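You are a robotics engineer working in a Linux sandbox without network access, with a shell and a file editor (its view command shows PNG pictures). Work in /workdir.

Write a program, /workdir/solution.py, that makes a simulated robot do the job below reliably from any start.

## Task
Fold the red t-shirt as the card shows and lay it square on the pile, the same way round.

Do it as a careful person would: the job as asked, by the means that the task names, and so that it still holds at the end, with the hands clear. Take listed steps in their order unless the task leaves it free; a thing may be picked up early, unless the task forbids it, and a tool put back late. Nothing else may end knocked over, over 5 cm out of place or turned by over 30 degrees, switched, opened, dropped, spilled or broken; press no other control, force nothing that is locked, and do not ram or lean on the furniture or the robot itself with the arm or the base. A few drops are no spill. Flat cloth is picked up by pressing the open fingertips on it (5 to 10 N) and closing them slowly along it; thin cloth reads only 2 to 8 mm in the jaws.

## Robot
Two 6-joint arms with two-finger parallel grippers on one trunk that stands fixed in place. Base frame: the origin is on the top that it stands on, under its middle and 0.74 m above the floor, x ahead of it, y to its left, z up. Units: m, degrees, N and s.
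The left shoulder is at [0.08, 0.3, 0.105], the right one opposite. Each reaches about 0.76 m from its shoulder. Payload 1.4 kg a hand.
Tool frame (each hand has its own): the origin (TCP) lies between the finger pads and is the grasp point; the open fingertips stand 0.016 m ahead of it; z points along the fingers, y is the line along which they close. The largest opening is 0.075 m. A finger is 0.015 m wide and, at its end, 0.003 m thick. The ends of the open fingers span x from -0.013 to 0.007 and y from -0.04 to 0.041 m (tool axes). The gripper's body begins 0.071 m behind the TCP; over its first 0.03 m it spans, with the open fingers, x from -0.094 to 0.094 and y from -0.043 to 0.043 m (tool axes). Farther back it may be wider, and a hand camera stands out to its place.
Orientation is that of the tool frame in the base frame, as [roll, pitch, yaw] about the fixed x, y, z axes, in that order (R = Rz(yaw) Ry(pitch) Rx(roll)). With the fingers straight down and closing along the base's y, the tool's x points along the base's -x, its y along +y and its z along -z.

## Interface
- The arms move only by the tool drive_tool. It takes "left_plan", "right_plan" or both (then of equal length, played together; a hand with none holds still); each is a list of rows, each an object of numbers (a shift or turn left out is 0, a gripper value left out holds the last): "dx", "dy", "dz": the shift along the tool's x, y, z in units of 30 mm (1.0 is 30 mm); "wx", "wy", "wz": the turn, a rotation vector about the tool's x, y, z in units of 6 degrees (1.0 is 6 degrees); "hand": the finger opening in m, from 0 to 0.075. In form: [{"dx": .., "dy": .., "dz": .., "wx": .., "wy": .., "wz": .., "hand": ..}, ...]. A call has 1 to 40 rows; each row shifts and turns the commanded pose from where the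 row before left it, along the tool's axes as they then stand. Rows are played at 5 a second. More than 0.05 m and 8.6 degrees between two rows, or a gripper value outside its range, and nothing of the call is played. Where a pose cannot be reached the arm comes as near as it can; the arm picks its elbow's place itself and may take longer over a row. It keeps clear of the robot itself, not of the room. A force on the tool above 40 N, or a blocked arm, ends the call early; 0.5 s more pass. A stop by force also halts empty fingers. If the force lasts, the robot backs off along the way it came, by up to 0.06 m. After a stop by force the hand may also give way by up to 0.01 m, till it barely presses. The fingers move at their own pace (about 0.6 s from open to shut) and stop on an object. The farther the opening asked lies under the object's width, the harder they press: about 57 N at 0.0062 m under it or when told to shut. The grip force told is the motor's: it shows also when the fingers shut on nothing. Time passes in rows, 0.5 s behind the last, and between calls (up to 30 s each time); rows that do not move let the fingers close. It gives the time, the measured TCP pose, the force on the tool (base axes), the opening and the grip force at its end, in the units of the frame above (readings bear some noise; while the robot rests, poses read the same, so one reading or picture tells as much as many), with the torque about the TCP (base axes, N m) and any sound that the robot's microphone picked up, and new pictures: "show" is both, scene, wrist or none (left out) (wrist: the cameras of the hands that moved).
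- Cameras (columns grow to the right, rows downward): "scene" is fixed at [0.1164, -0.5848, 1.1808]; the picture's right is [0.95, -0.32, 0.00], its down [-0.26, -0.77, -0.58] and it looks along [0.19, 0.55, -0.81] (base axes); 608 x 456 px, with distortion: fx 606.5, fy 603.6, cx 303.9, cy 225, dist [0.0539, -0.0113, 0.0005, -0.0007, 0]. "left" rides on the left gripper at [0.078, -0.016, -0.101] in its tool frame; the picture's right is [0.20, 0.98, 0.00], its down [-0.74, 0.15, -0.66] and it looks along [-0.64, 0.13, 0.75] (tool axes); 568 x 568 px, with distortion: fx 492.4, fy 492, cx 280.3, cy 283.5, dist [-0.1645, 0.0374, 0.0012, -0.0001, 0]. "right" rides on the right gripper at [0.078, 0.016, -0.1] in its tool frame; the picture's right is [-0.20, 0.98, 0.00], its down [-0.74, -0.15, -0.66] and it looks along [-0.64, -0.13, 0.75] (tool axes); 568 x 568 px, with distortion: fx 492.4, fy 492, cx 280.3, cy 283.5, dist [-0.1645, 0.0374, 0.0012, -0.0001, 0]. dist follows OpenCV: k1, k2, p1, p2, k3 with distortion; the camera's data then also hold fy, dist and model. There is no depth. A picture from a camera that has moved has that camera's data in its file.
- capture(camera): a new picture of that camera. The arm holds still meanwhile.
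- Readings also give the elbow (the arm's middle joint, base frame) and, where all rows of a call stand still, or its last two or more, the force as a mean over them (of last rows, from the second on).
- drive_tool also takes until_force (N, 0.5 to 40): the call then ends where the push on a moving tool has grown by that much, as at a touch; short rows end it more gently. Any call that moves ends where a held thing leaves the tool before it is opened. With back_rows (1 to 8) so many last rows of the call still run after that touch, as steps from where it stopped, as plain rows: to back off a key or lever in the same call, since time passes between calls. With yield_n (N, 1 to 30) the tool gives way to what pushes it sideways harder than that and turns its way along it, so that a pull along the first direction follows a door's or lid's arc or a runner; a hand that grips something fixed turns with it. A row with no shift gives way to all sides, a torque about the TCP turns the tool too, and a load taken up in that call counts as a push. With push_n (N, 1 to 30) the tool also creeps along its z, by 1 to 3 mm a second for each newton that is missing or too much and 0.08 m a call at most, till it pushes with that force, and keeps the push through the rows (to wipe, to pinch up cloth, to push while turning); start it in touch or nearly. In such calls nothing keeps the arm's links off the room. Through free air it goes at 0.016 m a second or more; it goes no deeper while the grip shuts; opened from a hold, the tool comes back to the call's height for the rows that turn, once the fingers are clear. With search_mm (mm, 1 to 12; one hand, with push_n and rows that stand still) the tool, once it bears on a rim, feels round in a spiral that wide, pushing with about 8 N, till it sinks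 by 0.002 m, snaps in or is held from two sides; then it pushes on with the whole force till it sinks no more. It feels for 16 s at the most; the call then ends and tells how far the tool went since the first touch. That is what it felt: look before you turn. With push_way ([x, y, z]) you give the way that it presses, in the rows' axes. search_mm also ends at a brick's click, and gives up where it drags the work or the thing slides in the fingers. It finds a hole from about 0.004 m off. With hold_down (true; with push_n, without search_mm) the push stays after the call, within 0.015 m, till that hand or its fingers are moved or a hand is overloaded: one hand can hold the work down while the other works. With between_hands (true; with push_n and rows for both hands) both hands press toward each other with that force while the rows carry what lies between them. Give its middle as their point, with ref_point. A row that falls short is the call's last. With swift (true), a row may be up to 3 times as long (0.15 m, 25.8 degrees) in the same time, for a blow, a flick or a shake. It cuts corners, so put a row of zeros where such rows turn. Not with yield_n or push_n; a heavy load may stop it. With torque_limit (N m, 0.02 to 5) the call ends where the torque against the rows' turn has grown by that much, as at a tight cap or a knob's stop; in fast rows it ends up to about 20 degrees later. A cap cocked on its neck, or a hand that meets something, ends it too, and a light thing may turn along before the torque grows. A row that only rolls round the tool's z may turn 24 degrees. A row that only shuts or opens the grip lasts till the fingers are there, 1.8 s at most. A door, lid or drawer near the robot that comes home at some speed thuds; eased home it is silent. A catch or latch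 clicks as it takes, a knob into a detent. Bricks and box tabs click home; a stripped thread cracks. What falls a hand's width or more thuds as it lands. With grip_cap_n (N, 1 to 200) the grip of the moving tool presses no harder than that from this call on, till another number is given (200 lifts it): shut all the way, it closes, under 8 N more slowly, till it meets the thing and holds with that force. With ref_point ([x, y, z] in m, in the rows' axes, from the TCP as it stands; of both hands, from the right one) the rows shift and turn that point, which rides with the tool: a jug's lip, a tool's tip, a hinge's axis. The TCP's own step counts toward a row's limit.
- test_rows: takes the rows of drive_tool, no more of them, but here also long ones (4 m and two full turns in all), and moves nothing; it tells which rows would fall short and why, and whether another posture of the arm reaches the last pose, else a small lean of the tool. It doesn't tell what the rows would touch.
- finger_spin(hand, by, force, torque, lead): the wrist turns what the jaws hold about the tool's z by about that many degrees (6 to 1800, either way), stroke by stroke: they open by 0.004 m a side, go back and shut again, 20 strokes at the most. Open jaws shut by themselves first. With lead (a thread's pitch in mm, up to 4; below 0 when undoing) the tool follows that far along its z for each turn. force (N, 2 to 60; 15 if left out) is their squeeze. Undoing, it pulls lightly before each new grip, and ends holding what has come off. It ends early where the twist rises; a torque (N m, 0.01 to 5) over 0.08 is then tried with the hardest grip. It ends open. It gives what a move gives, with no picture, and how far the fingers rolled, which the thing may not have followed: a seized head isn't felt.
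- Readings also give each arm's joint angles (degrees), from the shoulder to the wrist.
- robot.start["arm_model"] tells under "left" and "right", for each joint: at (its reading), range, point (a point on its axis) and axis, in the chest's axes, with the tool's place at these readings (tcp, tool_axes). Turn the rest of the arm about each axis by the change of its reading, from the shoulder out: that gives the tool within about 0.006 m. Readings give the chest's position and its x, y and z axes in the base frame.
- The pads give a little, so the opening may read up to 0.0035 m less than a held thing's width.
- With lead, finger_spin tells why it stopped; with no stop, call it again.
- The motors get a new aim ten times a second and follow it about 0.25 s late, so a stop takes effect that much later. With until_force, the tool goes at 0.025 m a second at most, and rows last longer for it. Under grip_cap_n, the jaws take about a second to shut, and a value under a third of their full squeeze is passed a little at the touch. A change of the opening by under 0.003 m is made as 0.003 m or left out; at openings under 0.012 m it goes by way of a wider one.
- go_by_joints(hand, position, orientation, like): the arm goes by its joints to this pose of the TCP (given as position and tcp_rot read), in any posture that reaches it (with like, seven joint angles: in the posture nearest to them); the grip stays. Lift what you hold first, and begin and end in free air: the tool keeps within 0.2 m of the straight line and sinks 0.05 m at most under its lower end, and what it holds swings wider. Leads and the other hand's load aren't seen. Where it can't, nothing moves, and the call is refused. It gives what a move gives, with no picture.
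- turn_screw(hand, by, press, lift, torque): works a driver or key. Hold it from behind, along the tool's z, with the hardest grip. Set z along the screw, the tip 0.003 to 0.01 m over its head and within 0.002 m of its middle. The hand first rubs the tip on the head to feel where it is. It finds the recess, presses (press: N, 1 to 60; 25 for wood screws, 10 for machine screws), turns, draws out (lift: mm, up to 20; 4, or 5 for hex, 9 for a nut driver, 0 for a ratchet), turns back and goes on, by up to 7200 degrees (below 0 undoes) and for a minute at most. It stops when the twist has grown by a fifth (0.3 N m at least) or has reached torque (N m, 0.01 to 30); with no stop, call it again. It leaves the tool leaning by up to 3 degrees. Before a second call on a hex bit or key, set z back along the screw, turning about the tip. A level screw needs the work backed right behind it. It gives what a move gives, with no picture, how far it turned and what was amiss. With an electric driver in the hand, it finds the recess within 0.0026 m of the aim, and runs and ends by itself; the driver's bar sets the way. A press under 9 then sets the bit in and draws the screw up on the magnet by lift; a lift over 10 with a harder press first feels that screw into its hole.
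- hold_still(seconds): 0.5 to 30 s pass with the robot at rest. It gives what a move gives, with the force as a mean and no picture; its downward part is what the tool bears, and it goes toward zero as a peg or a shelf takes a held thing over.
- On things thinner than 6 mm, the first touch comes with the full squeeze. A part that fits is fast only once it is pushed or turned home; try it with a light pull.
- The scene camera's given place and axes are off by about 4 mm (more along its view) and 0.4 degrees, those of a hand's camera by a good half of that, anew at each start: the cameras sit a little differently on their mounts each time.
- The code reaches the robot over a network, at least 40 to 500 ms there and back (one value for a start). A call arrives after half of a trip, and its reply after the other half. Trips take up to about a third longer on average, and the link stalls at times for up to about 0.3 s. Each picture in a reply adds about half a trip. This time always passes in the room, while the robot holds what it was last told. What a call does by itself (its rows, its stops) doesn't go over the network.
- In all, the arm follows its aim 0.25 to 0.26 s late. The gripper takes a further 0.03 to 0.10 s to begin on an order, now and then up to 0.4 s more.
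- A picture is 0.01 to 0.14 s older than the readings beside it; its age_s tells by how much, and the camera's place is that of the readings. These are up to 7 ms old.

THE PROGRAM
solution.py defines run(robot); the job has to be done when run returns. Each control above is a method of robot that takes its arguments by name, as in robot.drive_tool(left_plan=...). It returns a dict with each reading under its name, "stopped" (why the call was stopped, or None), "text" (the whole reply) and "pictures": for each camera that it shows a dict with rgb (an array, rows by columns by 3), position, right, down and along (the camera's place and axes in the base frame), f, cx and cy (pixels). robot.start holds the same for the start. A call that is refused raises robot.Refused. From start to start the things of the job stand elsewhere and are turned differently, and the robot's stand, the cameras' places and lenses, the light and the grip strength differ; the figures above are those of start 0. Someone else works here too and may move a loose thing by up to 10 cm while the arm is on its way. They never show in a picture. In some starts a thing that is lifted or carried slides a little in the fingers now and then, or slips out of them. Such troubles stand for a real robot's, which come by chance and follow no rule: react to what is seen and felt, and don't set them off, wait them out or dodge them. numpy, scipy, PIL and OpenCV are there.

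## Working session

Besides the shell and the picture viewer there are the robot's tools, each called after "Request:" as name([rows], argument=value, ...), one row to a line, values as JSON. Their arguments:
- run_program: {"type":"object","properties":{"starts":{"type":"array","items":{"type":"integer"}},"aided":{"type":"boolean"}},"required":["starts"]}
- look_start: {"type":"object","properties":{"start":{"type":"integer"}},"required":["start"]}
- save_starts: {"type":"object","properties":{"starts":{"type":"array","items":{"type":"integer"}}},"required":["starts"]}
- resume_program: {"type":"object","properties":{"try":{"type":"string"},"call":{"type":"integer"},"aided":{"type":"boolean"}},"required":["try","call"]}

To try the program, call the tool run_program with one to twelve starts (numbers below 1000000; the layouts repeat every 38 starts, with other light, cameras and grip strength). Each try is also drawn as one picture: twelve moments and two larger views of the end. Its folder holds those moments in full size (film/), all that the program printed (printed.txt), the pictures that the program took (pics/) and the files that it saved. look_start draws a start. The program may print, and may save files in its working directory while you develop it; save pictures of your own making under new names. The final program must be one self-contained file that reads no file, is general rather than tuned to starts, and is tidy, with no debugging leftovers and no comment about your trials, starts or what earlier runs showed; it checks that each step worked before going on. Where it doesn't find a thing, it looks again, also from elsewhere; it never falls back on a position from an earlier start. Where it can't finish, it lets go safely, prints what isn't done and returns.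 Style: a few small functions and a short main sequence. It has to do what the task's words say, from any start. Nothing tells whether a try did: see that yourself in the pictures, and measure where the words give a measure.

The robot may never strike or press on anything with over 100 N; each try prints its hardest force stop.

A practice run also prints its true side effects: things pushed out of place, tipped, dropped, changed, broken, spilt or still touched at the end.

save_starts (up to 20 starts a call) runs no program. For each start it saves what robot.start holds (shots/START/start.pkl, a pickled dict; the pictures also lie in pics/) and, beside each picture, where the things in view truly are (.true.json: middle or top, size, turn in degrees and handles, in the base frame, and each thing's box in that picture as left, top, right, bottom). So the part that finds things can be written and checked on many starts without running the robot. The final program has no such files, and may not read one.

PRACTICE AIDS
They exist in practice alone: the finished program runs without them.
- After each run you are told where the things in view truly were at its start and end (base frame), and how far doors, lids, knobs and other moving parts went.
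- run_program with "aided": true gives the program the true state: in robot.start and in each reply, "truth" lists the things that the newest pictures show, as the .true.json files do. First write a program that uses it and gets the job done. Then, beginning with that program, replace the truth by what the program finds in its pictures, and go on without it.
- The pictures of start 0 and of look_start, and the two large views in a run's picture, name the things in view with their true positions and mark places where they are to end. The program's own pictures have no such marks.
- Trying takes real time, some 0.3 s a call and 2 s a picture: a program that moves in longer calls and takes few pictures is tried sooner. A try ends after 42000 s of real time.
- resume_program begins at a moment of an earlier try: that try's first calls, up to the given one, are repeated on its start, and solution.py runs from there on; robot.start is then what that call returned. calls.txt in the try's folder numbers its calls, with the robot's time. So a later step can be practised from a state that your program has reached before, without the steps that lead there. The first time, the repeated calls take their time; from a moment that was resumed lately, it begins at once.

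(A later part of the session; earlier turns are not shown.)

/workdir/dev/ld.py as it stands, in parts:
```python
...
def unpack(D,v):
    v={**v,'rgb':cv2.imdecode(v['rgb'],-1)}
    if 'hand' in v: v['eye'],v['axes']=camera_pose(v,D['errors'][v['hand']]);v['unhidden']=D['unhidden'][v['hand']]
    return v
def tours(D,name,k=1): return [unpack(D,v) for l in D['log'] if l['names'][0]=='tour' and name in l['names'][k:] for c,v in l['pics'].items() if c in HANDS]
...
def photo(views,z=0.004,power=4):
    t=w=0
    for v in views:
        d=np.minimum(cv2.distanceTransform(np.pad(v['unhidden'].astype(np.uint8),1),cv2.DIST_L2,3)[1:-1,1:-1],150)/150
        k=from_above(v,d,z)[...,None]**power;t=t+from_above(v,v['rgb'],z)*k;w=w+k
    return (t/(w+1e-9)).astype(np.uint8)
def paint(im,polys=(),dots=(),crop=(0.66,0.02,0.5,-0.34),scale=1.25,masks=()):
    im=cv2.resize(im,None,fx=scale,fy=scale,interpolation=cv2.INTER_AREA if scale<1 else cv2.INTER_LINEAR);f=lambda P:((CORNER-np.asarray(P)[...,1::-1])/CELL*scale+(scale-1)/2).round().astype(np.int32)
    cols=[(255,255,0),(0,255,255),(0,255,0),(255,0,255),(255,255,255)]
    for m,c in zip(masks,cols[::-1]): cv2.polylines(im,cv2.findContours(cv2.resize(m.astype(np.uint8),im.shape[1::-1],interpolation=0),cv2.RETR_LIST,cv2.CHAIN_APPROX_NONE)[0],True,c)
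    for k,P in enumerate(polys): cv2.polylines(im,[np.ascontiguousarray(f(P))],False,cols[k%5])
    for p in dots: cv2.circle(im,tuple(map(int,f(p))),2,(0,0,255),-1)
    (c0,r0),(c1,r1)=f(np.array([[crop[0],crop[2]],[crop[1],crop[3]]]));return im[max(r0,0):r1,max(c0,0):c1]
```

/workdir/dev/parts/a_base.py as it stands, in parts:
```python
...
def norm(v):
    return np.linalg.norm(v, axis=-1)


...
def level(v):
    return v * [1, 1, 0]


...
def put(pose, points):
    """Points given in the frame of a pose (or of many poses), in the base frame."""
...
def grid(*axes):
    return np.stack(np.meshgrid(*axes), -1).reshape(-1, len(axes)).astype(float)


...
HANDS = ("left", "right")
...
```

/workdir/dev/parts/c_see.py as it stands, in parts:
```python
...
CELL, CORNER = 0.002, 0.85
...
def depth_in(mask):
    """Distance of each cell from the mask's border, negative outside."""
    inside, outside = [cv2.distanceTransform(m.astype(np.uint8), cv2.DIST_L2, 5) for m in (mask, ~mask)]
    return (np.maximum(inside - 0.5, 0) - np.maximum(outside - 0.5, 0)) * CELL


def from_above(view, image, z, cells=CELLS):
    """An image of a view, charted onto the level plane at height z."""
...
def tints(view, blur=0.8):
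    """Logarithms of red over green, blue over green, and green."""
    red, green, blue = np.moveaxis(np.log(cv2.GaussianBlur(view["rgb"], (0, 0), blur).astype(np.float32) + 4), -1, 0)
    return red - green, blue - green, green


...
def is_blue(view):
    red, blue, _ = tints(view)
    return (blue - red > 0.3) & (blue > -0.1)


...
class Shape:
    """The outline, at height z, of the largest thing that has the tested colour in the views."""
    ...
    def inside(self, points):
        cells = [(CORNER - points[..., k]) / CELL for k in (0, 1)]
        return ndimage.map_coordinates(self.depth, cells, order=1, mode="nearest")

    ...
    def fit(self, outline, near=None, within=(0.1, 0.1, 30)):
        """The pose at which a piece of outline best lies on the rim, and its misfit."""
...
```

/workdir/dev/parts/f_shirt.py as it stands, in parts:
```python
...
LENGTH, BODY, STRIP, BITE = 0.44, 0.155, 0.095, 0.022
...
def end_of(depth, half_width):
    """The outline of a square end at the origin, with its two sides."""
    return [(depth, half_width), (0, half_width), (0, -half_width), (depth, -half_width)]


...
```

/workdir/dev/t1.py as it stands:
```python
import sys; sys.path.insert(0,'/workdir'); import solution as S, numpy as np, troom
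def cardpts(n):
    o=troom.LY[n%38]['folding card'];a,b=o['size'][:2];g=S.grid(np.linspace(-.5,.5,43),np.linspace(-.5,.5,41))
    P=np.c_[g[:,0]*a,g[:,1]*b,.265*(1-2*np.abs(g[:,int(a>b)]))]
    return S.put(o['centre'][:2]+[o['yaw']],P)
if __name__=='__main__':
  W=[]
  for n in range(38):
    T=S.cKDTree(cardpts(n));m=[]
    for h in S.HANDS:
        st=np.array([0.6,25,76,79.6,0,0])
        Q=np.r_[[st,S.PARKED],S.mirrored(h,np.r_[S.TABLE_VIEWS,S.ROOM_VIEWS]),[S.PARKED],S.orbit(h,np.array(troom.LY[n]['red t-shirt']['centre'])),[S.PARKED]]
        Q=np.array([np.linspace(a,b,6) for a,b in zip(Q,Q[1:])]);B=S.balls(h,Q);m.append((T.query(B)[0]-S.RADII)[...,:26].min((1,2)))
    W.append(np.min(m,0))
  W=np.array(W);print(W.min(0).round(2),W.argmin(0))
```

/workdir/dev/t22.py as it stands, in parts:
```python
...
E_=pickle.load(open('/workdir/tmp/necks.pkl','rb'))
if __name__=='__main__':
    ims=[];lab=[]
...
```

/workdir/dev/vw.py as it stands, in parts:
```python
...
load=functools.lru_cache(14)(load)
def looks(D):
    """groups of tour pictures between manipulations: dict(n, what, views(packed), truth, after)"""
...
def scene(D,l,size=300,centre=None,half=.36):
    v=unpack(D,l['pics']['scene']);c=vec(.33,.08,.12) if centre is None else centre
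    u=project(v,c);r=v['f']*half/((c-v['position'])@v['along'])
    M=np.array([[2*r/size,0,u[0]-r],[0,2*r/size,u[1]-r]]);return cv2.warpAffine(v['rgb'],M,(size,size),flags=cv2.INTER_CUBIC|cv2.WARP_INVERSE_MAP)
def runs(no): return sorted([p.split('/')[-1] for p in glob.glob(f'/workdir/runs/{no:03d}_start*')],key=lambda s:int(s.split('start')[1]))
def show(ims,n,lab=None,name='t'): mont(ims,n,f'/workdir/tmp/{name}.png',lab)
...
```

View /workdir/tmp/t.png

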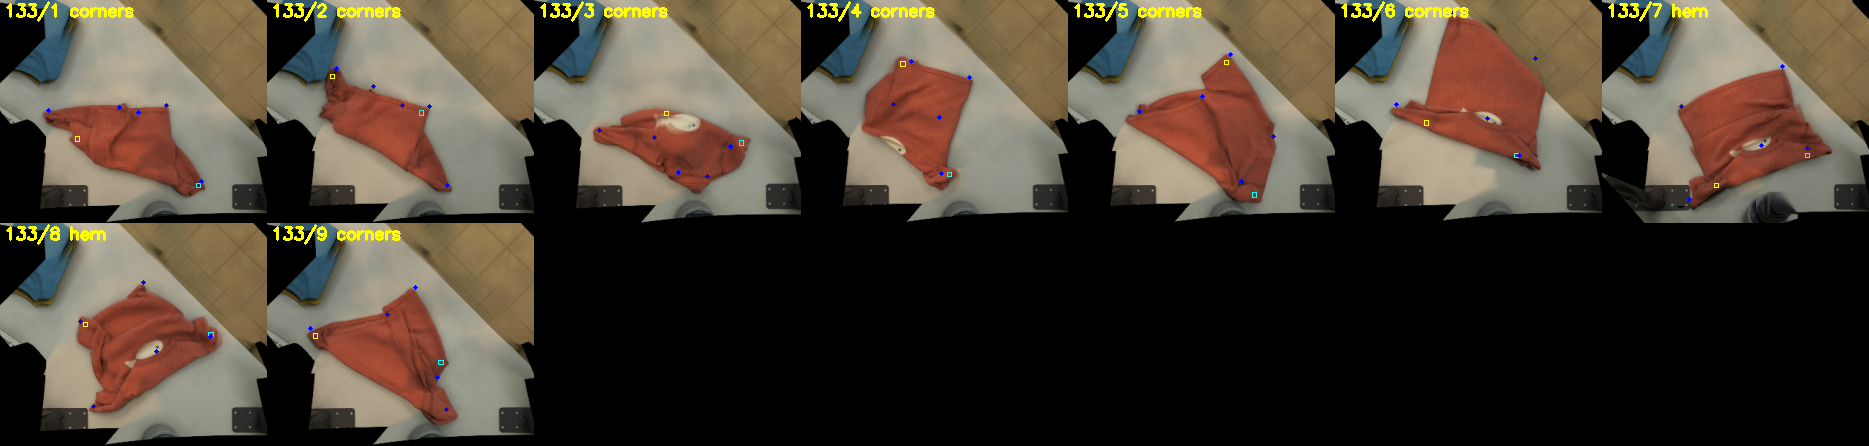

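```bash
cd /workdir/dev; ls /workdir/runs/*/log.pkl | awk -F/ '{split($4,a,"_"); c[a[1]]++} END{for(k in c) printf "%s:%d ", k, c[k]; print ""}' | tr ' ' '\n' | sort | tr '\n' ' '; cat ld.py; python - <<'E'
from vw import *
D=load('035_start133');L=looks(D);print({k:(np.round(v,3).tolist() if not isinstance(v,str) else v) for k,v in L[7]['truth'].items() if not isinstance(v,dict)})
E
```

```text
 006:2 007:1 008:8 009:6 010:1 011:1 012:6 014:12 015:1 016:1 017:1 018:1 019:1 020:1 021:1 022:12 023:12 028:1 029:1 030:1 031:1 032:1 033:1 034:1 035:12 928:1 import sys,pickle,time,glob; sys.path.insert(0,'/workdir/dev')
exec(''.join(open(f).read() for f in sorted(glob.glob('/workdir/dev/parts/*.py'))))
from util import mont
import troom
def load(run):
    D=pickle.load(open(f'/workdir/runs/{run}/log.pkl','rb'));return D
def unpack(D,v):
    v={**v,'rgb':cv2.imdecode(v['rgb'],-1)}
    if 'hand' in v: v['eye'],v['axes']=camera_pose(v,D['errors'][v['hand']]);v['unhidden']=D['unhidden'][v['hand']]
    return v
def tours(D,name,k=1): return [unpack(D,v) for l in D['log'] if l['names'][0]=='tour' and name in l['names'][k:] for c,v in l['pics'].items() if c in HANDS]
def oldview(v): return {**v,'eye':np.array(v['position']),'axes':np.array([v['right'],v['down'],v['along']]).T,'unhidden':v['free']}
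def photo(views,z=0.004,power=4):
    t=w=0
    for v in views:
        d=np.minimum(cv2.distanceTransform(np.pad(v['unhidden'].astype(np.uint8),1),cv2.DIST_L2,3)[1:-1,1:-1],150)/150
        k=from_above(v,d,z)[...,None]**power;t=t+from_above(v,v['rgb'],z)*k;w=w+k
    return (t/(w+1e-9)).astype(np.uint8)
def paint(im,polys=(),dots=(),crop=(0.66,0.02,0.5,-0.34),scale=1.25,masks=()):
    im=cv2.resize(im,None,fx=scale,fy=scale,interpolation=cv2.INTER_AREA if scale<1 else cv2.INTER_LINEAR);f=lambda P:((CORNER-np.asarray(P)[...,1::-1])/CELL*scale+(scale-1)/2).round().astype(np.int32)
    cols=[(255,255,0),(0,255,255),(0,255,0),(255,0,255),(255,255,255)]
    for m,c in zip(masks,cols[::-1]): cv2.polylines(im,cv2.findContours(cv2.resize(m.astype(np.uint8),im.shape[1::-1],interpolation=0),cv2.RETR_LIST,cv2.CHAIN_APPROX_NONE)[0],True,c)
    for k,P in enumerate(polys): cv2.polylines(im,[np.ascontiguousarray(f(P))],False,cols[k%5])
    for p in dots: cv2.circle(im,tuple(map(int,f(p))),2,(0,0,255),-1)
    (c0,r0),(c1,r1)=f(np.array([[crop[0],crop[2]],[crop[1],crop[3]]]));return im[max(r0,0):r1,max(c0,0):c1]
{'name': 'red t-shirt', 'centre': [0.215, 0.027, 0.009], 'corners': [[0.18, -0.174, 0.017], [0.415, -0.066, 0.002], [0.3, 0.232, 0.002], [0.032, 0.194, 0.009]], 'top_z': 0.04, 'own_corners': [[0.415, -0.058, 0.009], [0.306, 0.222, 0.002], [0.047, 0.199, 0.009], [0.188, -0.127, 0.009]], 'lies_open': 0.6, 'neck': [0.196, -0.001, 0.006]}
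```

```bash
cd /workdir/dev; cat > t30.py <<'E'
from vw import *
import vw
out=[]
for no in (14,22,23,35):
  for r in runs(no):
    try:
        D=vw.load.__wrapped__(r);Ls=looks(D)
    except Exception as e: print(r,e);continue
    for i,L in enumerate(Ls):
        if L['after'] not in ('start','corners','hem') or L['truth'] is None: continue
        try:
            V=[unpack(D,v) for v in L['views']];s=Shape(V,is_red,.004,doubt=.1)
        except Exception as e: continue
        im=photo(V);s.views=s.test=None;s.depth=s.depth.astype(np.float32)
        out.append(dict(run=r,i=i,after=L['after'],truth=L['truth'],shape=s.__dict__,im=cv2.imencode('.jpg',im)[1],free=D.get('room',{}).get('free')))
        d=out[-1]['shape'];del d['depth']
        for k in('mask','holes','unseen'): d[k]=np.packbits(d[k])
pickle.dump(out,open('/workdir/tmp/spread.pkl','wb'))
import collections;print(collections.Counter((o['run'][:3],o['after']) for o in out))
E
time python t30.py
```

```text
014_start3 list indices must be integers or slices, not str
014_start7 list indices must be integers or slices, not str
014_start8 list indices must be integers or slices, not str
014_start11 list indices must be integers or slices, not str
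014_start13 list indices must be integers or slices, not str
014_start15 list indices must be integers or slices, not str
014_start16 list indices must be integers or slices, not str
014_start17 list indices must be integers or slices, not str
014_start18 list indices must be integers or slices, not str
014_start21 list indices must be integers or slices, not str
014_start26 list indices must be integers or slices, not str
014_start34 list indices must be integers or slices, not str
Counter({('035', 'corners'): 26, ('023', 'corners'): 17, ('035', 'hem'): 13, ('023', 'start'): 12, ('035', 'start'): 12, ('023', 'hem'): 11, ('022', 'start'): 4})
real	0m28.221s
user	0m30.047s
sys	0m2.188s
```

```bash
cd /workdir/dev; cat > sp.py <<'E'
from vw import *
def states(after):
    out=[]
    for o in pickle.load(open('/workdir/tmp/spread.pkl','rb')):
        if o['after'] not in after: continue
        s=Shape.__new__(Shape);s.__dict__.update(o['shape'])
        for k in('mask','holes','unseen'): setattr(s,k,np.unpackbits(getattr(s,k))[:475*850].reshape(475,850)>0)
        s.depth=depth_in(s.mask);o['s']=s;o['K']=np.array(o['truth']['own_corners']+[o['truth']['neck']]);o['lab']='%s/%d'%(o['run'].split('start')[1],o['i']);out.append(o)
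    return out
def pic(o,polys=(),scale=.62):
    c=o['s'].centre;x=np.clip(c[0],.2,.5);im=paint(cv2.imdecode(o['im'],-1),polys,crop=(x+.29,x-.29,c[1]+.3,c[1]-.3),scale=scale).copy()
    for k,p in enumerate(o['K']): cv2.circle(im,(int((c[1]+.3-p[1])/CELL*scale),int((x+.29-p[0])/CELL*scale)),3,[(0,255,0),(0,255,0),(0,0,255),(0,0,255),(255,0,255)][k],-1)
    return cv2.resize(im,(int(.6/CELL*scale),int(.58/CELL*scale)))
if __name__=='__main__':
    S=states(sys.argv[1:]);ims=[];lab=[]
    for o in S:
        hem,miss=o['s'].fit(end_of(.11,BODY));ims.append(pic(o,[put(hem,end_of(.11,BODY))]));lab.append(o['lab']+' %.2f'%miss)
    show(ims,9,lab)
E
python sp.py corners
```

```text
(no output)
```

View /workdir/tmp/t.png

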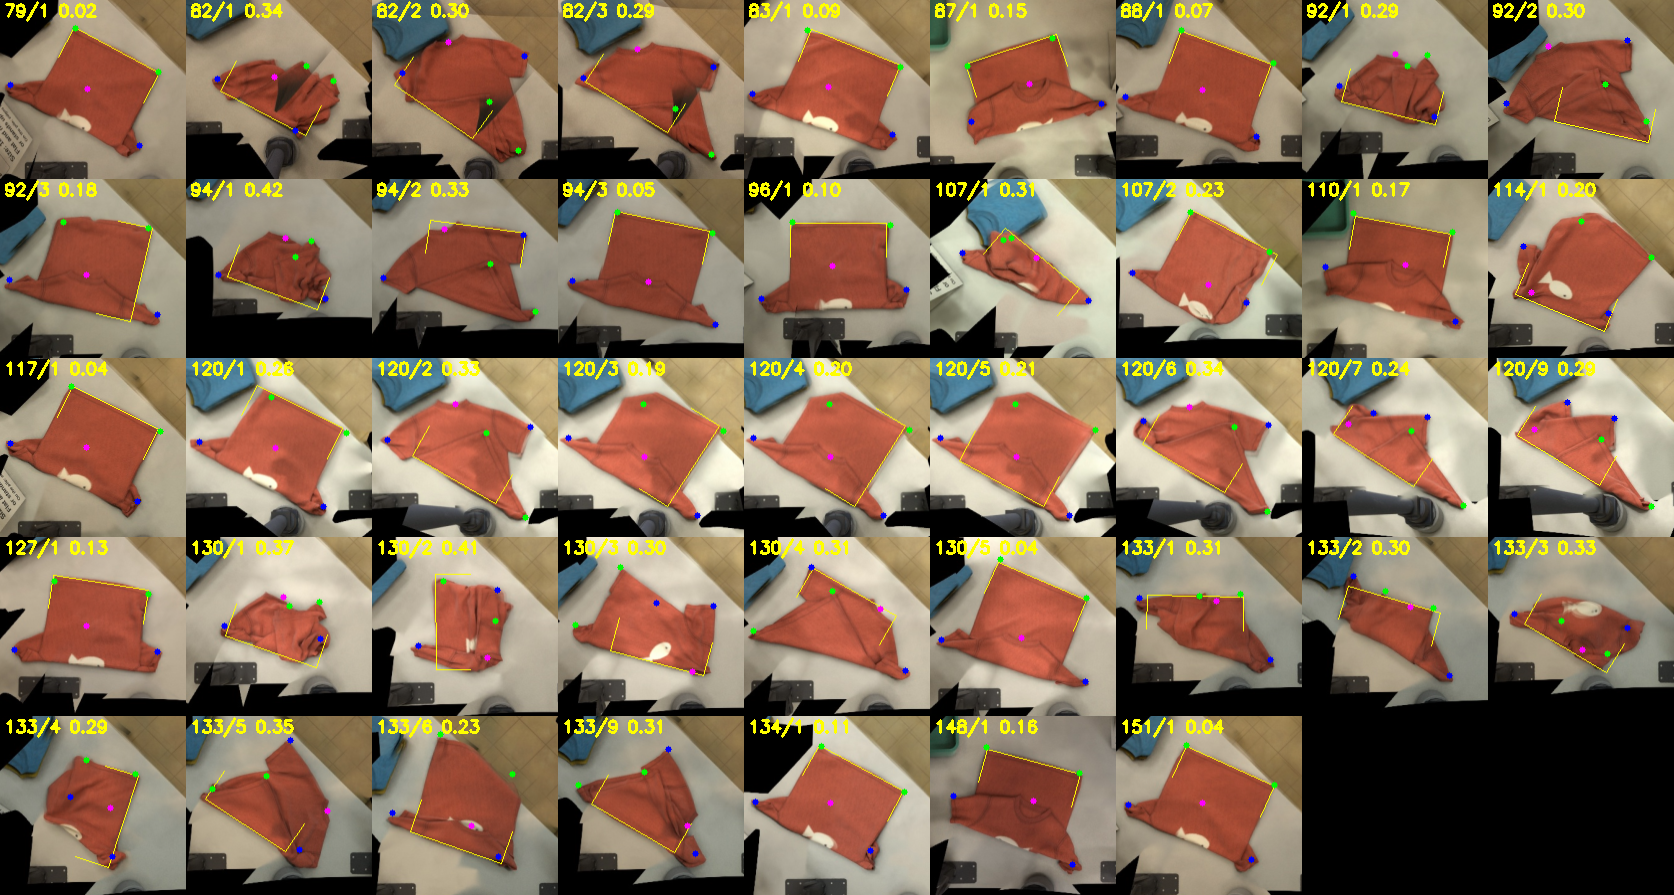

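```bash
cd /workdir/dev; cat > t31.py <<'E'
from sp import *
S=states(['corners','hem','start'])
def misfit(self, poses, points, normals, scale=0.007):
    depths = self.inside(put(poses, np.array([points - 0.006 * normals, points + 0.006 * normals])))
    d=depths - [[0.006], [-0.006]]
    return (d*d / (d*d + scale ** 2)).mean((-1, -2))+W*(self.inside(put(poses,points+.018*normals))>0).mean(-1)
Shape.misfit=misfit
for W,dep in ((0,.11),(2,.11),(2,.08),(3,.08),(3,.06)):
    good=[];bad=[]
    for o in S:
        hem,miss=o['s'].fit(end_of(dep,BODY));c=put(hem,[(0,BODY),(0,-BODY)]);K=level(o['K'][:2]);e=min(norm(c-K).max(),norm(c-K[::-1]).max())
        (good if e<.08 else bad).append((round(miss,2),o['lab']+o['after'][0]))
    print(W,dep,'good',len(good),*['%s:%.2f'%g[::-1] for g in sorted(good)[-10:]]);print('   bad',*['%s:%.2f'%g[::-1] for g in sorted(bad)[:10]])
E
python t31.py; python sp.py hem
```

```text
0 0.11 good 30 87/1c:0.15 96/2h:0.15 117/2h:0.16 148/1c:0.16 110/1c:0.17 87/2h:0.17 110/2h:0.18 148/2h:0.19 107/2c:0.23 120/1c:0.26
   bad 92/3c:0.18 120/3c:0.19 114/1c:0.20 120/4c:0.20 120/5c:0.21 133/7h:0.22 114/2h:0.23 133/6c:0.23 120/7c:0.24 114/3h:0.25
2 0.11 good 32 117/2h:0.16 148/1c:0.16 110/1c:0.17 87/2h:0.17 110/2h:0.18 148/2h:0.19 92/3c:0.21 107/2c:0.23 133/7h:0.25 120/1c:0.26
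   bad 114/2h:0.23 120/3c:0.26 120/4c:0.27 114/1c:0.28 120/5c:0.29 133/2c:0.33 130/1c:0.37 114/3h:0.38 120/6c:0.38 92/1c:0.38
2 0.08 good 33 87/1c:0.15 117/2h:0.16 148/2h:0.17 96/2h:0.18 87/2h:0.19 107/2c:0.20 92/3c:0.22 133/7h:0.24 120/1c:0.25 114/3h:0.33
   bad 114/1c:0.13 114/2h:0.20 120/3c:0.27 120/4c:0.27 92/2c:0.30 94/2c:0.31 120/5c:0.32 133/2c:0.32 133/5c:0.32 82/2c:0.33
3 0.08 good 33 87/1c:0.15 117/2h:0.16 148/2h:0.17 96/2h:0.18 87/2h:0.19 107/2c:0.20 92/3c:0.22 133/7h:0.24 120/1c:0.25 114/3h:0.33
   bad 114/1c:0.13 114/2h:0.20 120/3c:0.27 120/4c:0.27 92/2c:0.30 94/2c:0.31 120/5c:0.32 133/2c:0.32 133/5c:0.32 120/2c:0.34
3 0.06 good 33 87/1c:0.14 107/3h:0.15 148/2h:0.16 107/2c:0.18 96/2h:0.18 87/2h:0.20 92/3c:0.23 120/1c:0.24 133/7h:0.24 114/3h:0.32
   bad 114/1c:0.09 114/2h:0.19 130/4c:0.26 92/2c:0.26 120/3c:0.28 120/4c:0.28 94/2c:0.29 133/2c:0.30 133/5c:0.30 120/5c:0.33
```

View /workdir/tmp/t.png

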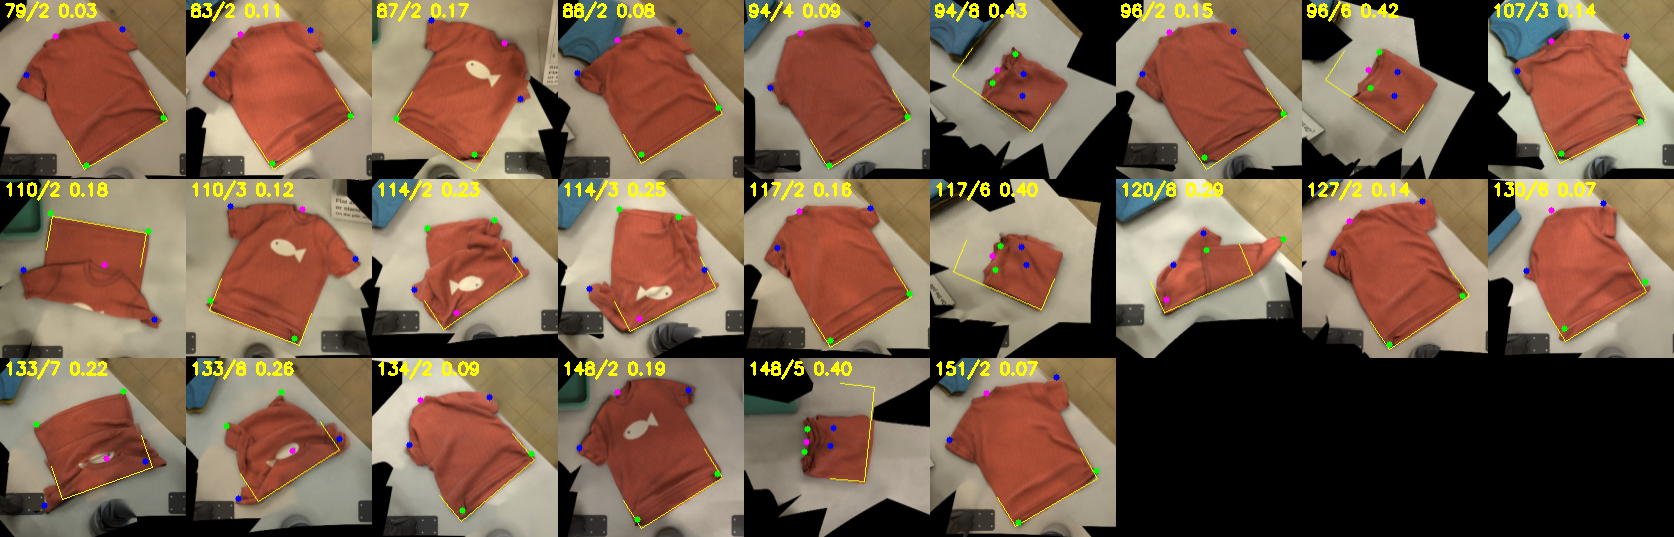

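```bash
cd /workdir/dev; python - <<'E'
from vw import *
D=load('035_start121');V=tours(D,'find_pile');print(len(V),[ (l['n'],l['names']) for l in D['log'] if 'find_pile' in l['names']][:5]);V=tours(D,'close_views')+tours(D,'wide_views')[3:10]
print([(t['name'],np.round(t['centre'],2).tolist()) for t in [t for l in D['log'] for t in l['truth'] or [] if 'blue' in t['name']][:1]])
ims=[cv2.resize(v['rgb'],(284,284)) for v in V[:6]];ims+=[cv2.resize(np.dstack([is_blue(v)*np.uint8(255)]*3),(284,284)) for v in V[:6]];show(ims,6)
E
```

```text
3 [(40, ['tour', 'close_views', 'inspect', 'find_pile']), (41, ['tour', 'close_views', 'inspect', 'find_pile']), (42, ['tour', 'close_views', 'inspect', 'find_pile'])]
[('folded blue t-shirt', [0.62, 0.33, 0.03])]
```

View /workdir/tmp/t.png

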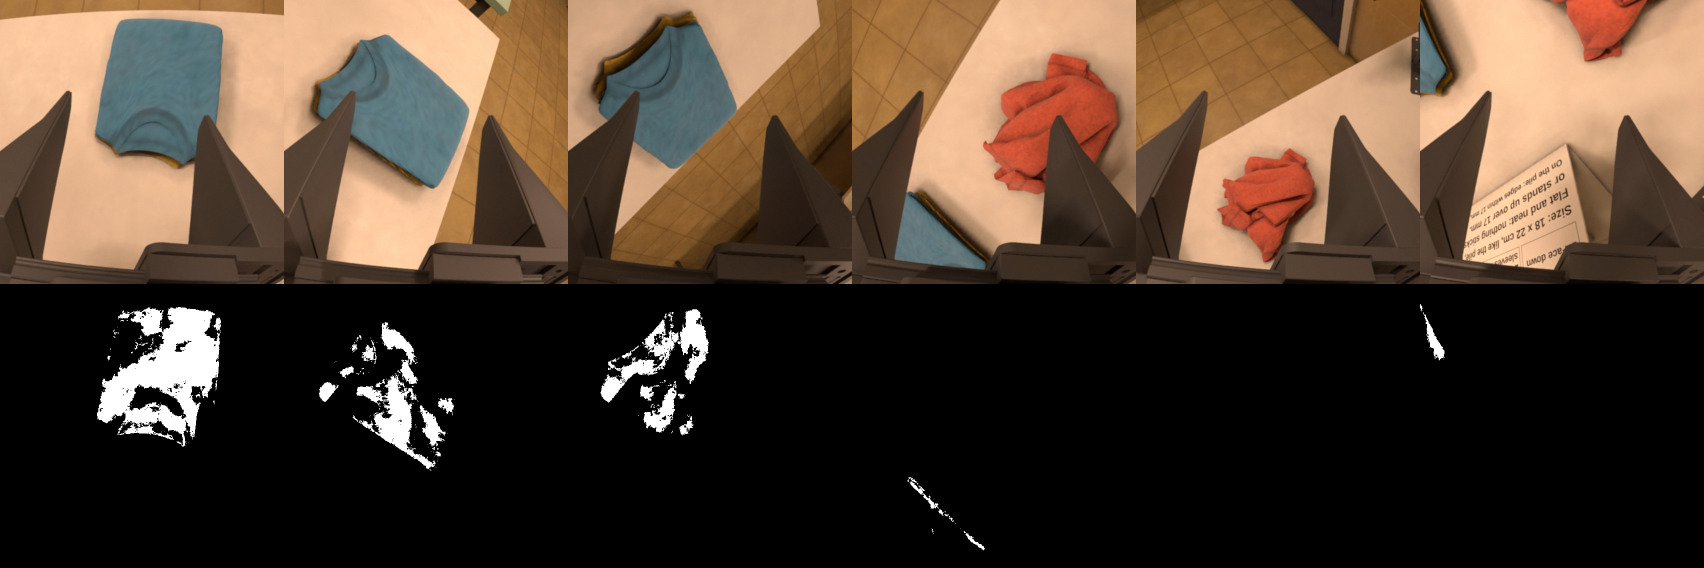

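```bash
cd /workdir/dev; cat > t32.py <<'E'
from vw import *
import vw
rows=[]
for no in (23,35):
  for r in runs(no):
    D=vw.load.__wrapped__(r);T={}
    for l in D['log'][:45]:
        for t in l['truth'] or []: T.setdefault(t['name'][:10],t)
    for hand in HANDS:
        V=[unpack(D,v) for l in D['log'][:45] if l['names'][0]=='tour' for c,v in l['pics'].items() if c==hand][:17]
        P=np.concatenate([np.dstack(tints(v))[v['unhidden']][::23] for v in V]);w=np.median(P[P[:,2]>np.percentile(P[:,2],70)],0)
        def samp(c,z,rad):
            g=c[:2]+grid(*[np.linspace(-rad,rad,15)]*2);g=np.c_[g,0*g[:,0]][None];o=np.concatenate([from_above(v,np.dstack([*tints(v),v['unhidden']]),z,g)[0] for v in V]);return o[o[:,3]>.99,:3]
        R=samp(np.array(T['red t-shir']['centre']),.02,.03);B=samp(np.array(T['folded blu']['centre']),.04,.05)
        R=R[R[:,0]-w[0]>.25];f=lambda a,p:np.percentile(a,p) if len(a) else np.nan
        rows.append([int(r.split('start')[1]),*w[:2],f(R[:,0],5),f(R[:,0]-w[0],5),f(B[:,1]-B[:,0],10),f(B[:,1]-B[:,0]-w[1]+w[0],10),f(B[:,1]-w[1],10),f(B[:,0]-w[0],90)])
A=np.array(rows);np.set_printoptions(precision=2,suppress=True,linewidth=200)
print('start wr wb red5 red5-w blue10 blue10-w b-w r-w');print(np.nanpercentile(A,[0,10,50,90,100],axis=0));print(A[np.argsort(A[:,1])[[0,1,-2,-1]]])
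E
python t32.py
```

```text
start wr wb red5 red5-w blue10 blue10-w b-w r-w
[[ 79.    -0.03  -0.23   0.51   0.54   0.09   0.49   0.21  -0.47]
 [ 83.     0.02  -0.18   0.6    0.56   0.27   0.51   0.22  -0.43]
 [112.     0.06  -0.14   0.67   0.61   0.38   0.56   0.23  -0.33]
 [142.     0.09  -0.09   0.73   0.65   0.55   0.7    0.27  -0.29]
 [151.     0.23  -0.07   0.83   0.66   0.61   0.75   0.28  -0.28]]
[[107.    -0.03  -0.11   0.51   0.54   0.55   0.64   0.24  -0.39]
 [133.    -0.01  -0.08   0.56   0.57   0.56   0.63   0.25  -0.38]
 [ 82.     0.11  -0.18   0.74   0.63   0.29   0.59   0.25  -0.33]
 [121.     0.23  -0.23   0.83   0.6    0.09   0.55   0.22  -0.33]]
```

```bash
cd /workdir/runs; for s in 125 142; do echo == $s; grep -v "tighten<hang_and_lay<\|tour<" 035_start$s/notes.txt | tail -13 | cut -c1-260; done; cd /workdir/dev; cat > t33.py <<'E'
from vw import *
ims=[]
for s in map(int,sys.argv[2:]):
    D=load('%03d_start%d'%(int(sys.argv[1]),s));V=tours(D,'calibrate');P=D['paths'][-1];R=D['room']
    ims.append(paint(photo(V,0,2),[P['tips'][1:-2,i] for i in range(len(P['hands']))],P['tips'][-3],crop=(.8,-.1,.75,-.6),scale=.9,masks=[R['free'],R['fixed']>0]))
    ims.append(scene(D,[l for l in D['log'] if 'scene' in l['pics']][-1],405,half=.5))
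show(ims,2)
E
python t33.py 35 125 142
```

```text
== 125
    strayed<press_on 0.14100000262260437
#53 press_on<pinch<hang_and_lay t=148 real=10 rows=5 l[148, -104, 4] e[-1, 2, 4] F[1, -1, 13] o0.0449 r[245, -262, 2] e[-1, 0, 2] F[-1, 1, 14] o0.0446 head pan, tilt: [-25.8, 67.9]
#54 pinch<hang_and_lay<lay_by_corners t=151 real=48 rows=3 l[152, -104, 17] e[3, 2, -3] F[0, 2, -2] o0.0030 r[245, -262, 21] e[-1, 0, 1] F[0, 0, -1] o0.0030 head pan, tilt: [-25.8, 67.9]
#55 carry<hang_and_lay<lay_by_corners t=156 real=131 rows=17 l[572, 109, 396] e[1, -2, -4] F[-4, 2, -6] o0.0030 r[500, -57, 391] e[-1, 2, -9] F[-3, -2, -5] o0.0030 head pan, tilt: [-25.8, 67.9]
    tighten<hang_and_lay 0.452
#76 carry<hang_and_lay<lay_by_corners t=179 real=21 rows=2S l[620, 226, 392] e[-2, -7, -8] F[5, -1, 4] o0.0030 r[451, -175, 393] e[1, 7, -7] F[-3, 0, -7] o0.0030 head pan, tilt: [-25.8, 67.9]
#77 carry<hang_and_lay<lay_by_corners t=181 real=37 rows=7 l[620, 229, 257] e[-2, -5, -8] F[0, 0, 0] o0.0030 r[449, -176, 266] e[-1, 6, 1] F[1, 1, 1] o0.0030 head pan, tilt: [-25.8, 67.9]
#78 carry<hang_and_lay<lay_by_corners t=186 real=84 rows=18 l[405, 346, 82] e[88, -13, 75] F[1, -7, 17] o0.0030 r[157, -35, 10] e[12, 20, 3] F[1, 0, 0] o0.0030 head pan, tilt: [-25.8, 67.9]
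#79 let_go<hang_and_lay<lay_by_corners t=187 real=24 rows=6 l[405, 363, 77] e[104, -4, -27] F[-1, 0, 1] o0.0198 r[151, -48, 7] e[22, 0, -97] F[0, 0, 0] o0.0201 head pan, tilt: [-25.8, 67.9] stopped in row 1 (left hand): the force on the tool passed its limit a
#80 put_down<run t=189 real=13 rows=4 l[398, 363, 86] e[-6, 0, -4] F[2, 1, -2] o0.0399 r[151, -50, 91] e[0, -2, 1] F[1, 0, -2] o0.0399 head pan, tilt: [-25.8, 67.9]
#81 park<put_down<run t=191 real=2 rows=7S l[241, 300, 195] e[-2, 0, 1] F[0, 3, -2] o0.0749 r[253, -301, 217] e[2, 1, 3] F[1, 2, 0] o0.0749 head pan, tilt: [-25.8, 67.9]
#82 anchor left
#83 anchor right
== 142
#54 press_on<pinch<hang_and_lay t=144 real=5 rows=10S l[299, 77, 88] e[-1, -1, -2] F[-1, 2, -1] o0.0450 r[214, -79, 87] e[1, 0, -3] F[0, 0, 2] o0.0450
    strayed<press_on 0.02800000086426735
#55 press_on<pinch<hang_and_lay t=146 real=19 rows=5 l[302, 73, 6] e[1, -5, 6] F[1, 1, 13] o0.0450 r[212, -78, 5] e[-2, 1, 5] F[-1, 0, 14] o0.0446
#56 pinch<hang_and_lay<lay_by_corners t=148 real=55 rows=3 l[296, 73, 20] e[-5, -5, 0] F[0, 0, -2] o0.0025 r[219, -76, 26] e[6, 3, 6] F[2, 2, 0] o0.0029
#57 carry<hang_and_lay<lay_by_corners t=151 real=63 rows=13 l[496, 65, 390] e[1, 2, -10] F[-4, 2, -5] o0.0025 r[426, -103, 391] e[-1, -1, -9] F[0, 1, 0] o0.0029
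    tighten<hang_and_lay 0.423
#76 carry<hang_and_lay<lay_by_corners t=170 real=22 rows=2S l[539, 167, 393] e[-2, -8, -7] F[1, -2, 2] o0.0025 r[380, -208, 397] e[0, 5, -3] F[2, 2, 5] o0.0029
#77 carry<hang_and_lay<lay_by_corners t=172 real=35 rows=7 l[539, 169, 259] e[-3, -6, -6] F[0, -2, 2] o0.0025 r[381, -208, 270] e[1, 5, 5] F[1, 3, 2] o0.0029
#78 carry<hang_and_lay<lay_by_corners t=178 real=89 rows=20S l[287, 271, 46] e[50, -30, 39] F[0, -1, 2] o0.0022 r[90, -70, 17] e[14, 18, 10] F[0, 0, 0] o0.0029 stopped in row 20 (left hand): the force on the tool passed its limit at 58 N (the readings are from
#79 put_down<run t=180 real=41 rows=4 l[284, 273, 87] e[-3, 2, -3] F[1, 0, 0] o0.0403 r[90, -74, 89] e[0, -4, -1] F[0, 0, -2] o0.0400
#80 park<put_down<run t=183 real=7 rows=10S l[241, 297, 203] e[-3, 0, -3] F[0, 0, -2] o0.0749 r[235, -302, 202] e[-3, -1, 8] F[0, -1, -2] o0.0749
#81 anchor left
#82 anchor right
```

View /workdir/tmp/t.png

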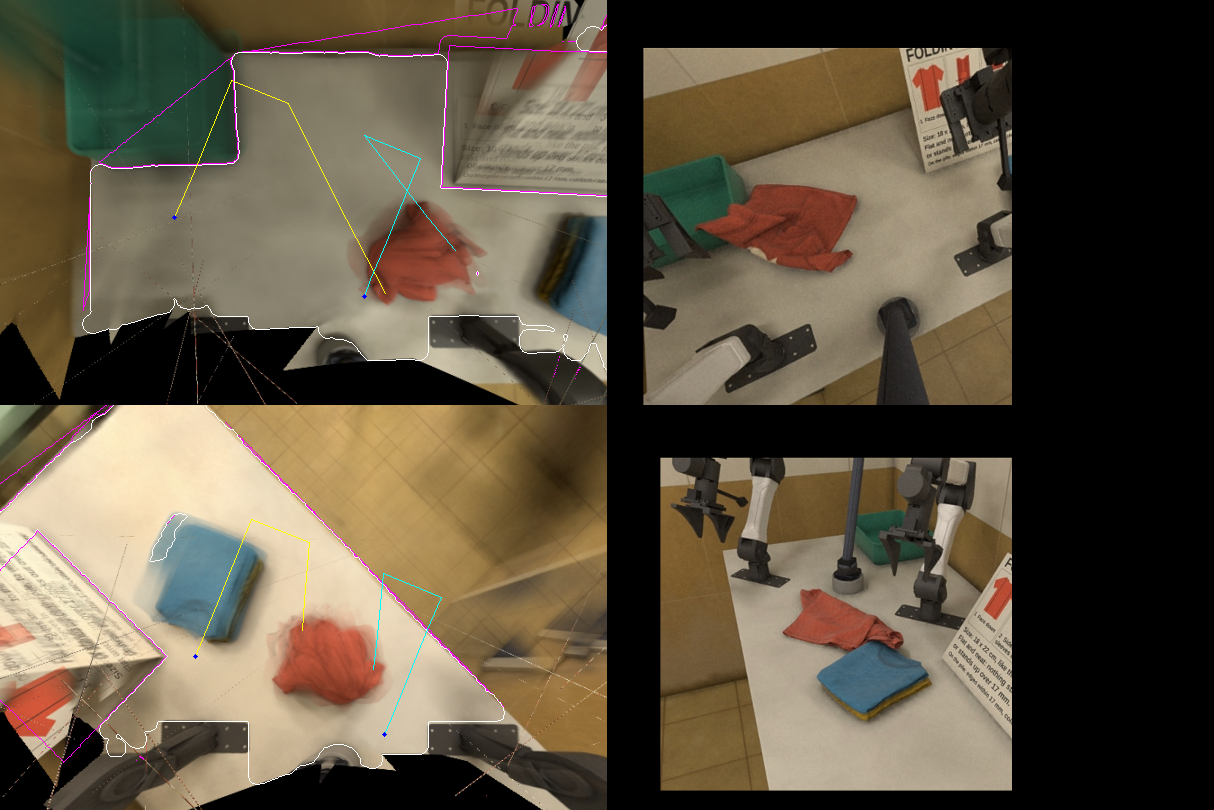

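```bash
cd /workdir/dev; cat fk4.py all4.sh; cd /workdir/runs; for s in 127; do echo == $s; grep -v "tighten<hang_and_lay<\|tour<" 035_start$s/notes.txt | tail -12 | cut -c1-330; done;  echo == 117; grep -v "tour<" 035_start117/notes.txt | tail -22 | cut -c1-210
```

```text
# dry run of the parts with ideal silhouettes: python3 fk4.py layouts...
exec(open("/workdir/dev/ld.py").read())
import fake as F0,os
from t1 import cardpts
S={};G=globals()
def poly_mask(P):
    m=np.zeros(CELLS.shape[:2],np.uint8);cv2.fillPoly(m,[((CORNER-np.asarray(P)[:,1::-1])/CELL).round().astype(np.int32)],1);return m>0
def votes(views,test,z):
    m=poly_mask(S['poly'] if test is is_red else put(S['pile'],PILE_OUTLINE))
    if test is is_red and S.get('up'): c=np.mean(S['poly'],0);m&=norm(level(CELLS-c))>.025
    return 3.*m,3.*~m
def collar_marks(pile,pose): return -abs(wrap(pose[2]-S['pile'][2]))
def calibrate(arms): return [],[]
def true_init(s,views,pairs):
    n=S['n'];t=troom.LY[n];X,Y=CELLS[...,0],CELLS[...,1];off=((X-Y)/2**.5>troom.ED[n][1]) if n in troom.ED else (X<-.05)|(X>.66)
    o=t['wash basket'] if 'wash basket' in t else None;basket=poly_mask(put(o['centre'][:2]+[o['yaw']],box(*o['size'][:2]))) if o else off&False
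    card=card_heights(cardpts(n));robot=(np.hypot(X,Y)<.05)|((X<.1)&(np.abs(np.abs(Y)-.3)<.1))
    s.free=~off&~basket&(card==0)&~robot;s.fixed=np.maximum(card,LOW_THING*basket);s.from_card=-depth_in(card>0);s.pile,s.home=S['pile'],None;s.keep_off(s.pile);S['room']=s
Room.__init__=true_init
HALF=np.array(NECK[3:]+[(-.11,.24),(-.192,.195),(-.185,BODY),(-.42,BODY)]);TEE=np.r_[HALF,HALF[:0:-1]*[1,-1]]
def hook(name,f):
    g=G[name]
    def w(*a,**k): r=g(*a,**k);f(r,a);S['polys'].append(S['poly']);return r
    G[name]=w
def frame_of(r): return np.r_[r.mean(0)[:2],bearing(r[0]-r[1])-90]
def s1(r,a): S['poly']=put(frame_of(r),[(.28,.155),(.1,.155),(0,.22),(0,-.22),(.1,-.155),(.28,-.155)])
def s2(r,a): T=TEE.copy();T[T[:,0]<-.4,0]=-S['L'];S['poly']=put(shifted(frame_of(r),S['L']-BITE),T);S['up']=S['flip'];S['txt']+=' L%.2f'%S['L']
_fl=flat_lay
def flat_lay(*a): l=_fl(*a);S['L']=norm(level(l[0]-l[-1]))[0]+BITE;return l
def s3(r,a): S['poly']=put(a[1].strips[a[-1]][1],sided(HALF_FOLDED,a[-1]));S['up']=not S['up']
def s4(r,a): S['poly']=put(shifted(r,-.22),box(.44,.19))
def s5(r,a): S['poly']=put(r,box(.22,.18))
def s6(r,a):
    e=S['end']
    if S['what']=='slide': S['poly']=put(e,box(.22,.18))
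    else:
        S['pile']=e
        if S['what']=='push': S['poly']=put(e,box(.22,.18))
        else: S['txt']+='T%.2f'%norm((e-S['room'].home)[:2])
def s7(r,a): S['poly']=put(S['pile'],box(.22,.18));S['up']=True;S['txt']+='F'
for k,f in zip('lay_by_corners lay_by_hem lay_over fold_second_side fold_hem slide turn_over'.split(),(s1,s2,s3,s4,s5,s6,s7)): hook(k,f)
def _pl(name):
    g=G['plan_'+name]
    def w(*a): r=g(*a);S['end']=r[1];S['what']=name;return r
    G['plan_'+name]=w;return w
SLIDE_PACKET=(find_packet,_pl('slide'),*SLIDE_PACKET[2:]);TOW_PILE=(find_pile,_pl('tow'),*TOW_PILE[2:]);_pl('push')
def pat_smooth(*a): pass
ATTEMPTS=1
def tighten(arms,path,k,lag): w=norm(path.tips[4,0]-path.tips[4,1])+.016;arms.go(path.step(k,width=w));return w
_press=press_on
def press_on(arms,shirt,path,*a): S['txt']+=' %d'%path.cost.sum();os.environ.get('V') and path.cost.sum()>30 and print(path.hands,path.cost.round(),path.tips[[1,-3]].round(2).tolist(),[(joints_for(h,path.tips[1,i],path.axes[1,i])[0].round(),own_gap(balls(h,joints_for(h,path.tips[1,i],path.axes[1,i])[0])).round(3)) for i,h in enumerate(path.hands)]);_press(arms,shirt,path,*a)
Arms.holds=lambda s,h:s.reply[h+'_opening']<.001
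class Fake(F0.Fake):
    def drive_tool(s,left_plan=None,right_plan=None,swift=False,show='none'):
        P={h+'_plan':p for h,p in zip(HANDS,(left_plan,right_plan)) if p};f=sys._getframe(3);f=f.f_back if f.f_code.co_name=='travel' else f;tag=f.f_code.co_name+'<'+f.f_back.f_code.co_name
        for i in range(len(list(P.values())[0])):
            r=F0.Fake.drive_tool(s,**{k:p[i:i+1] for k,p in P.items()},swift=swift,show=show);s.t-=.7
            if 'room' in S:
                B={h:balls(h,s_q(s,h)) for h in HANDS};worse=lambda k,d:d<-.004 and S['bad'].__setitem__(k,min(d,S['bad'].get(k,0)))
                w='%d:%s%s'%(len(S['polys']),f.f_code.co_name[:5],'H'*(show=='wrist' and f.f_code.co_name=='press_on') or (f.f_locals.get('first','')))
                worse('ARMS'+w,gap(*B.values()));worse('LIM'+w,-.01*('LIMIT' in r['text']))
                for h in HANDS:
                    worse('ROOM'+h[0]+w,S['room'].clearance(B[h]));worse('SELF'+h[0]+w,own_gap(B[h]))
                    if f.f_code.co_name in('park','tour') or w[-1]=='H': worse('LOW'+h[0]+w,(s.p[h][0]+s.p[h][1]@TIP)[2]-.08)
        s.t+=.7;s.calls=getattr(s,'calls',0)+1;return {**r,'text':''}
def s_q(s,h): p,R=s.p[h];return joints_for(h,p+R@TIP,R)[0]
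ims=[];lab=[]
for a in sys.argv[1:]:
    n=int(a.rstrip('f'));t=troom.LY[n];b=t['folded blue t-shirt'];r=t['red t-shirt'];S.clear();g=np.r_[r['centre'][:2],bearing(np.array(r['neck'])-r['centre'])]
    S.update(n=n,flip=a[-1]=='f',pile=np.r_[b['centre'][:2],b['yaw']+90],txt='',bad={},polys=[],poly=put(g,[(.12,.01),(.11,.03),(.06,.05),(0,.09),(-.06,.08),(-.11,.045),(-.085,.02),(-.085,-.04),(-.03,-.085),(0,-.08),(.02,-.11),(.05,-.08),(.06,-.03),(.12,-.02)]))
    R=Fake(n);c=time.process_time();print('==',a,end=' ');run(R);print('   t %.0f calls %d cpu %.0f'%(R.t,R.calls,time.process_time()-c),S['txt'],*['%s %d'%(k,v*1e3) for k,v in S['bad'].items()],sep=' | ')
    room=S['room'];im=np.dstack([90*room.free+40]*3).astype(np.uint8);im[...,2]=np.clip(im[...,2]+room.fixed*600,0,255)
    ims.append(paint(im,[np.r_[p,p[:1]] for p in S['polys']],crop=(.75,-.02,.7,-.3) if S['pile'][1]>0 else (.75,-.02,.3,-.7),scale=.7));lab.append(a)
mont(ims,5,'/workdir/tmp/t%s.png'%os.environ.get('K',''),lab)
export OMP_NUM_THREADS=1 OPENBLAS_NUM_THREADS=1
(K=2 python3 fk4.py ${1:-0 1 2 3 5 7 8 13 14 15 16 17 18 22 23 24 27 29 30 32 36 37} > /tmp/a.txt 2>&1 &  python3 fk4.py ${2:-4 9 20 33 28 6 31 10 25 12 19 21 11f 26f 34f} > /tmp/b.txt 2>&1; wait); cat /tmp/a.txt /tmp/b.txt | sed 's/The shirt is folded and lies on the pile.//; s/t [0-9]* calls [0-9]* cpu [0-9]* |//; s/aside //' | paste - - | tr -s ' \t' ' ' | cut -c1-220
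== 127
#165 carry<fold_over<fold_second_side t=358 real=30 rows=7S l[283, 155, 9] e[2, -1, 1] F[3, -1, 1] o0.0025 r[223, -93, 5] e[1, -3, -3] F[1, -5, 0] o0.0030
#166 let_go<fold_over<fold_second_side t=365 real=75 rows=6 l[259, 168, 95] e[1, 1, -5] F[-2, 2, -2] o0.0205 r[198, -79, 97] e[0, 1, -4] F[2, 0, -2] o0.0200
#167 park<let_go<fold_over t=367 real=2 rows=8S l[251, 294, 203] e[-1, 0, 1] F[1, 1, -3] o0.0750 r[244, -309, 201] e[2, -1, 0] F[0, 1, 1] o0.0750
    path pinch [3, 19, 1, 0, 0, 0, 2, 2, 2, 0] spins [165, 180] cpu 61 rss 313
#178 press_on<pinch<fold_over t=392 real=3 rows=13S l[120, -71, 88] e[3, 0, -2] F[1, 0, 2] o0.0360 r[231, -112, 86] e[3, -1, -4] F[-1, 0, 0] o0.0360
    strayed<press_on 0.0
#179 press_on<pinch<fold_over t=394 real=1 rows=7S l[119, -71, 71] e[3, 1, 70] F[0, 0, 1] o0.0360 r[230, -110, 69] e[2, 1, 69] F[-1, 1, 1] o0.0360 left hand out of reach, approached as far as the arm can: row 2 (row 2: the arm would meet the other arm; short by 0.009 m and 12.0 degrees) right hand out of reach, approached as far
#180 press_on<pinch<fold_over t=394 real=1 rows=5S l[119, -71, 70] e[3, 1, 70] F[0, 1, 0] o0.0360 r[231, -111, 69] e[3, 1, 69] F[-1, 0, 0] o0.0360 left hand out of reach, approached as far as the arm can: row 1 (row 1: the arm would meet the other arm; short by 0.019 m and 23.0 degrees) right hand out of reach, approached as far
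#181 put_down<run t=395 real=1 rows=2 l[119, -70, 89] e[1, 1, -1] F[0, 0, -2] o0.0400 r[234, -110, 89] e[3, 1, -1] F[-1, 0, -2] o0.0400
#182 park<put_down<run t=398 real=3 rows=12S l[252, 291, 208] e[0, -2, 6] F[0, 0, 0] o0.0750 r[243, -307, 199] e[1, 1, -2] F[1, 1, 3] o0.0750
#183 anchor left
#184 anchor right
== 117
    fit<pile_frame [0.32, 0.267, 124.213] 0.191
    fit<pile_frame [0.32, 0.267, 124.133] 0.191
    pile_frame<find_pile [0.32, 0.267, 124.133]
    path bring [0, 0, 0, 1, 0, 0, 0, 0] spins [0] cpu 74 rss 503
#265 press_on<bring<push_pile_home t=689 real=2 rows=5S l[215, 191, 91] e[2, -4, -5] F[2, -1, 2] o0.0750
    strayed<press_on 0.0
#266 press_on<bring<push_pile_home t=691 real=1 rows=5 l[213, 194, 6] e[1, 0, 0] F[-4, 0, 12] o0.0747
#267 slide<bring<push_pile_home t=694 real=4 rows=10 l[279, 258, 2] e[-41, -26, -4] F[-8, -5, 10] o0.0747
#268 slide<bring<push_pile_home t=698 real=6 rows=13 l[306, 264, 96] e[4, -3, -4] F[-3, 0, -2] o0.0750
#269 park<slide<bring t=700 real=2 rows=4S l[247, 300, 197] e[6, -3, -1] F[-2, -2, -3] o0.0750 r[245, -296, 202] e[1, 0, -2] F[1, 0, 1] o0.0750
    fit<pile_frame [0.426, 0.339, 119.677] 0.225
    fit<pile_frame [0.426, 0.339, 119.677] 0.225
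    pile_frame<find_pile [0.426, 0.339, 119.677]
    path bring [0, 0, 0, 0, 0, 1, 0, 0] spins [0] cpu 75 rss 503
#274 press_on<bring<push_pile_home t=713 real=2 rows=4S l[316, 273, 90] e[3, -2, -6] F[-1, 2, 1] o0.0750
    strayed<press_on 0.0
#275 press_on<bring<push_pile_home t=715 real=1 rows=5 l[313, 273, 5] e[0, -1, -1] F[-3, 0, 8] o0.0747
#276 slide<bring<push_pile_home t=719 real=5 rows=14 l[335, 305, 4] e[-143, -86, -2] F[2, 0, 0] o0.0750 stopped in row 14 (left hand): the force on the tool passed its limit at 42 N (the readings are from after
#277 put_down<run t=722 real=2 rows=4 l[348, 308, 86] e[12, 3, -4] F[1, 1, -2] o0.0400 r[245, -297, 201] e[0, 0, 0] F[0, 0, -1] o0.0400
#278 park<put_down<run t=723 real=2 rows=4S l[247, 305, 186] e[6, 2, -11] F[1, 0, 3] o0.0750 r[246, -295, 203] e[2, 0, -1] F[-2, -1, -2] o0.0750
#279 anchor left
#280 anchor right
```

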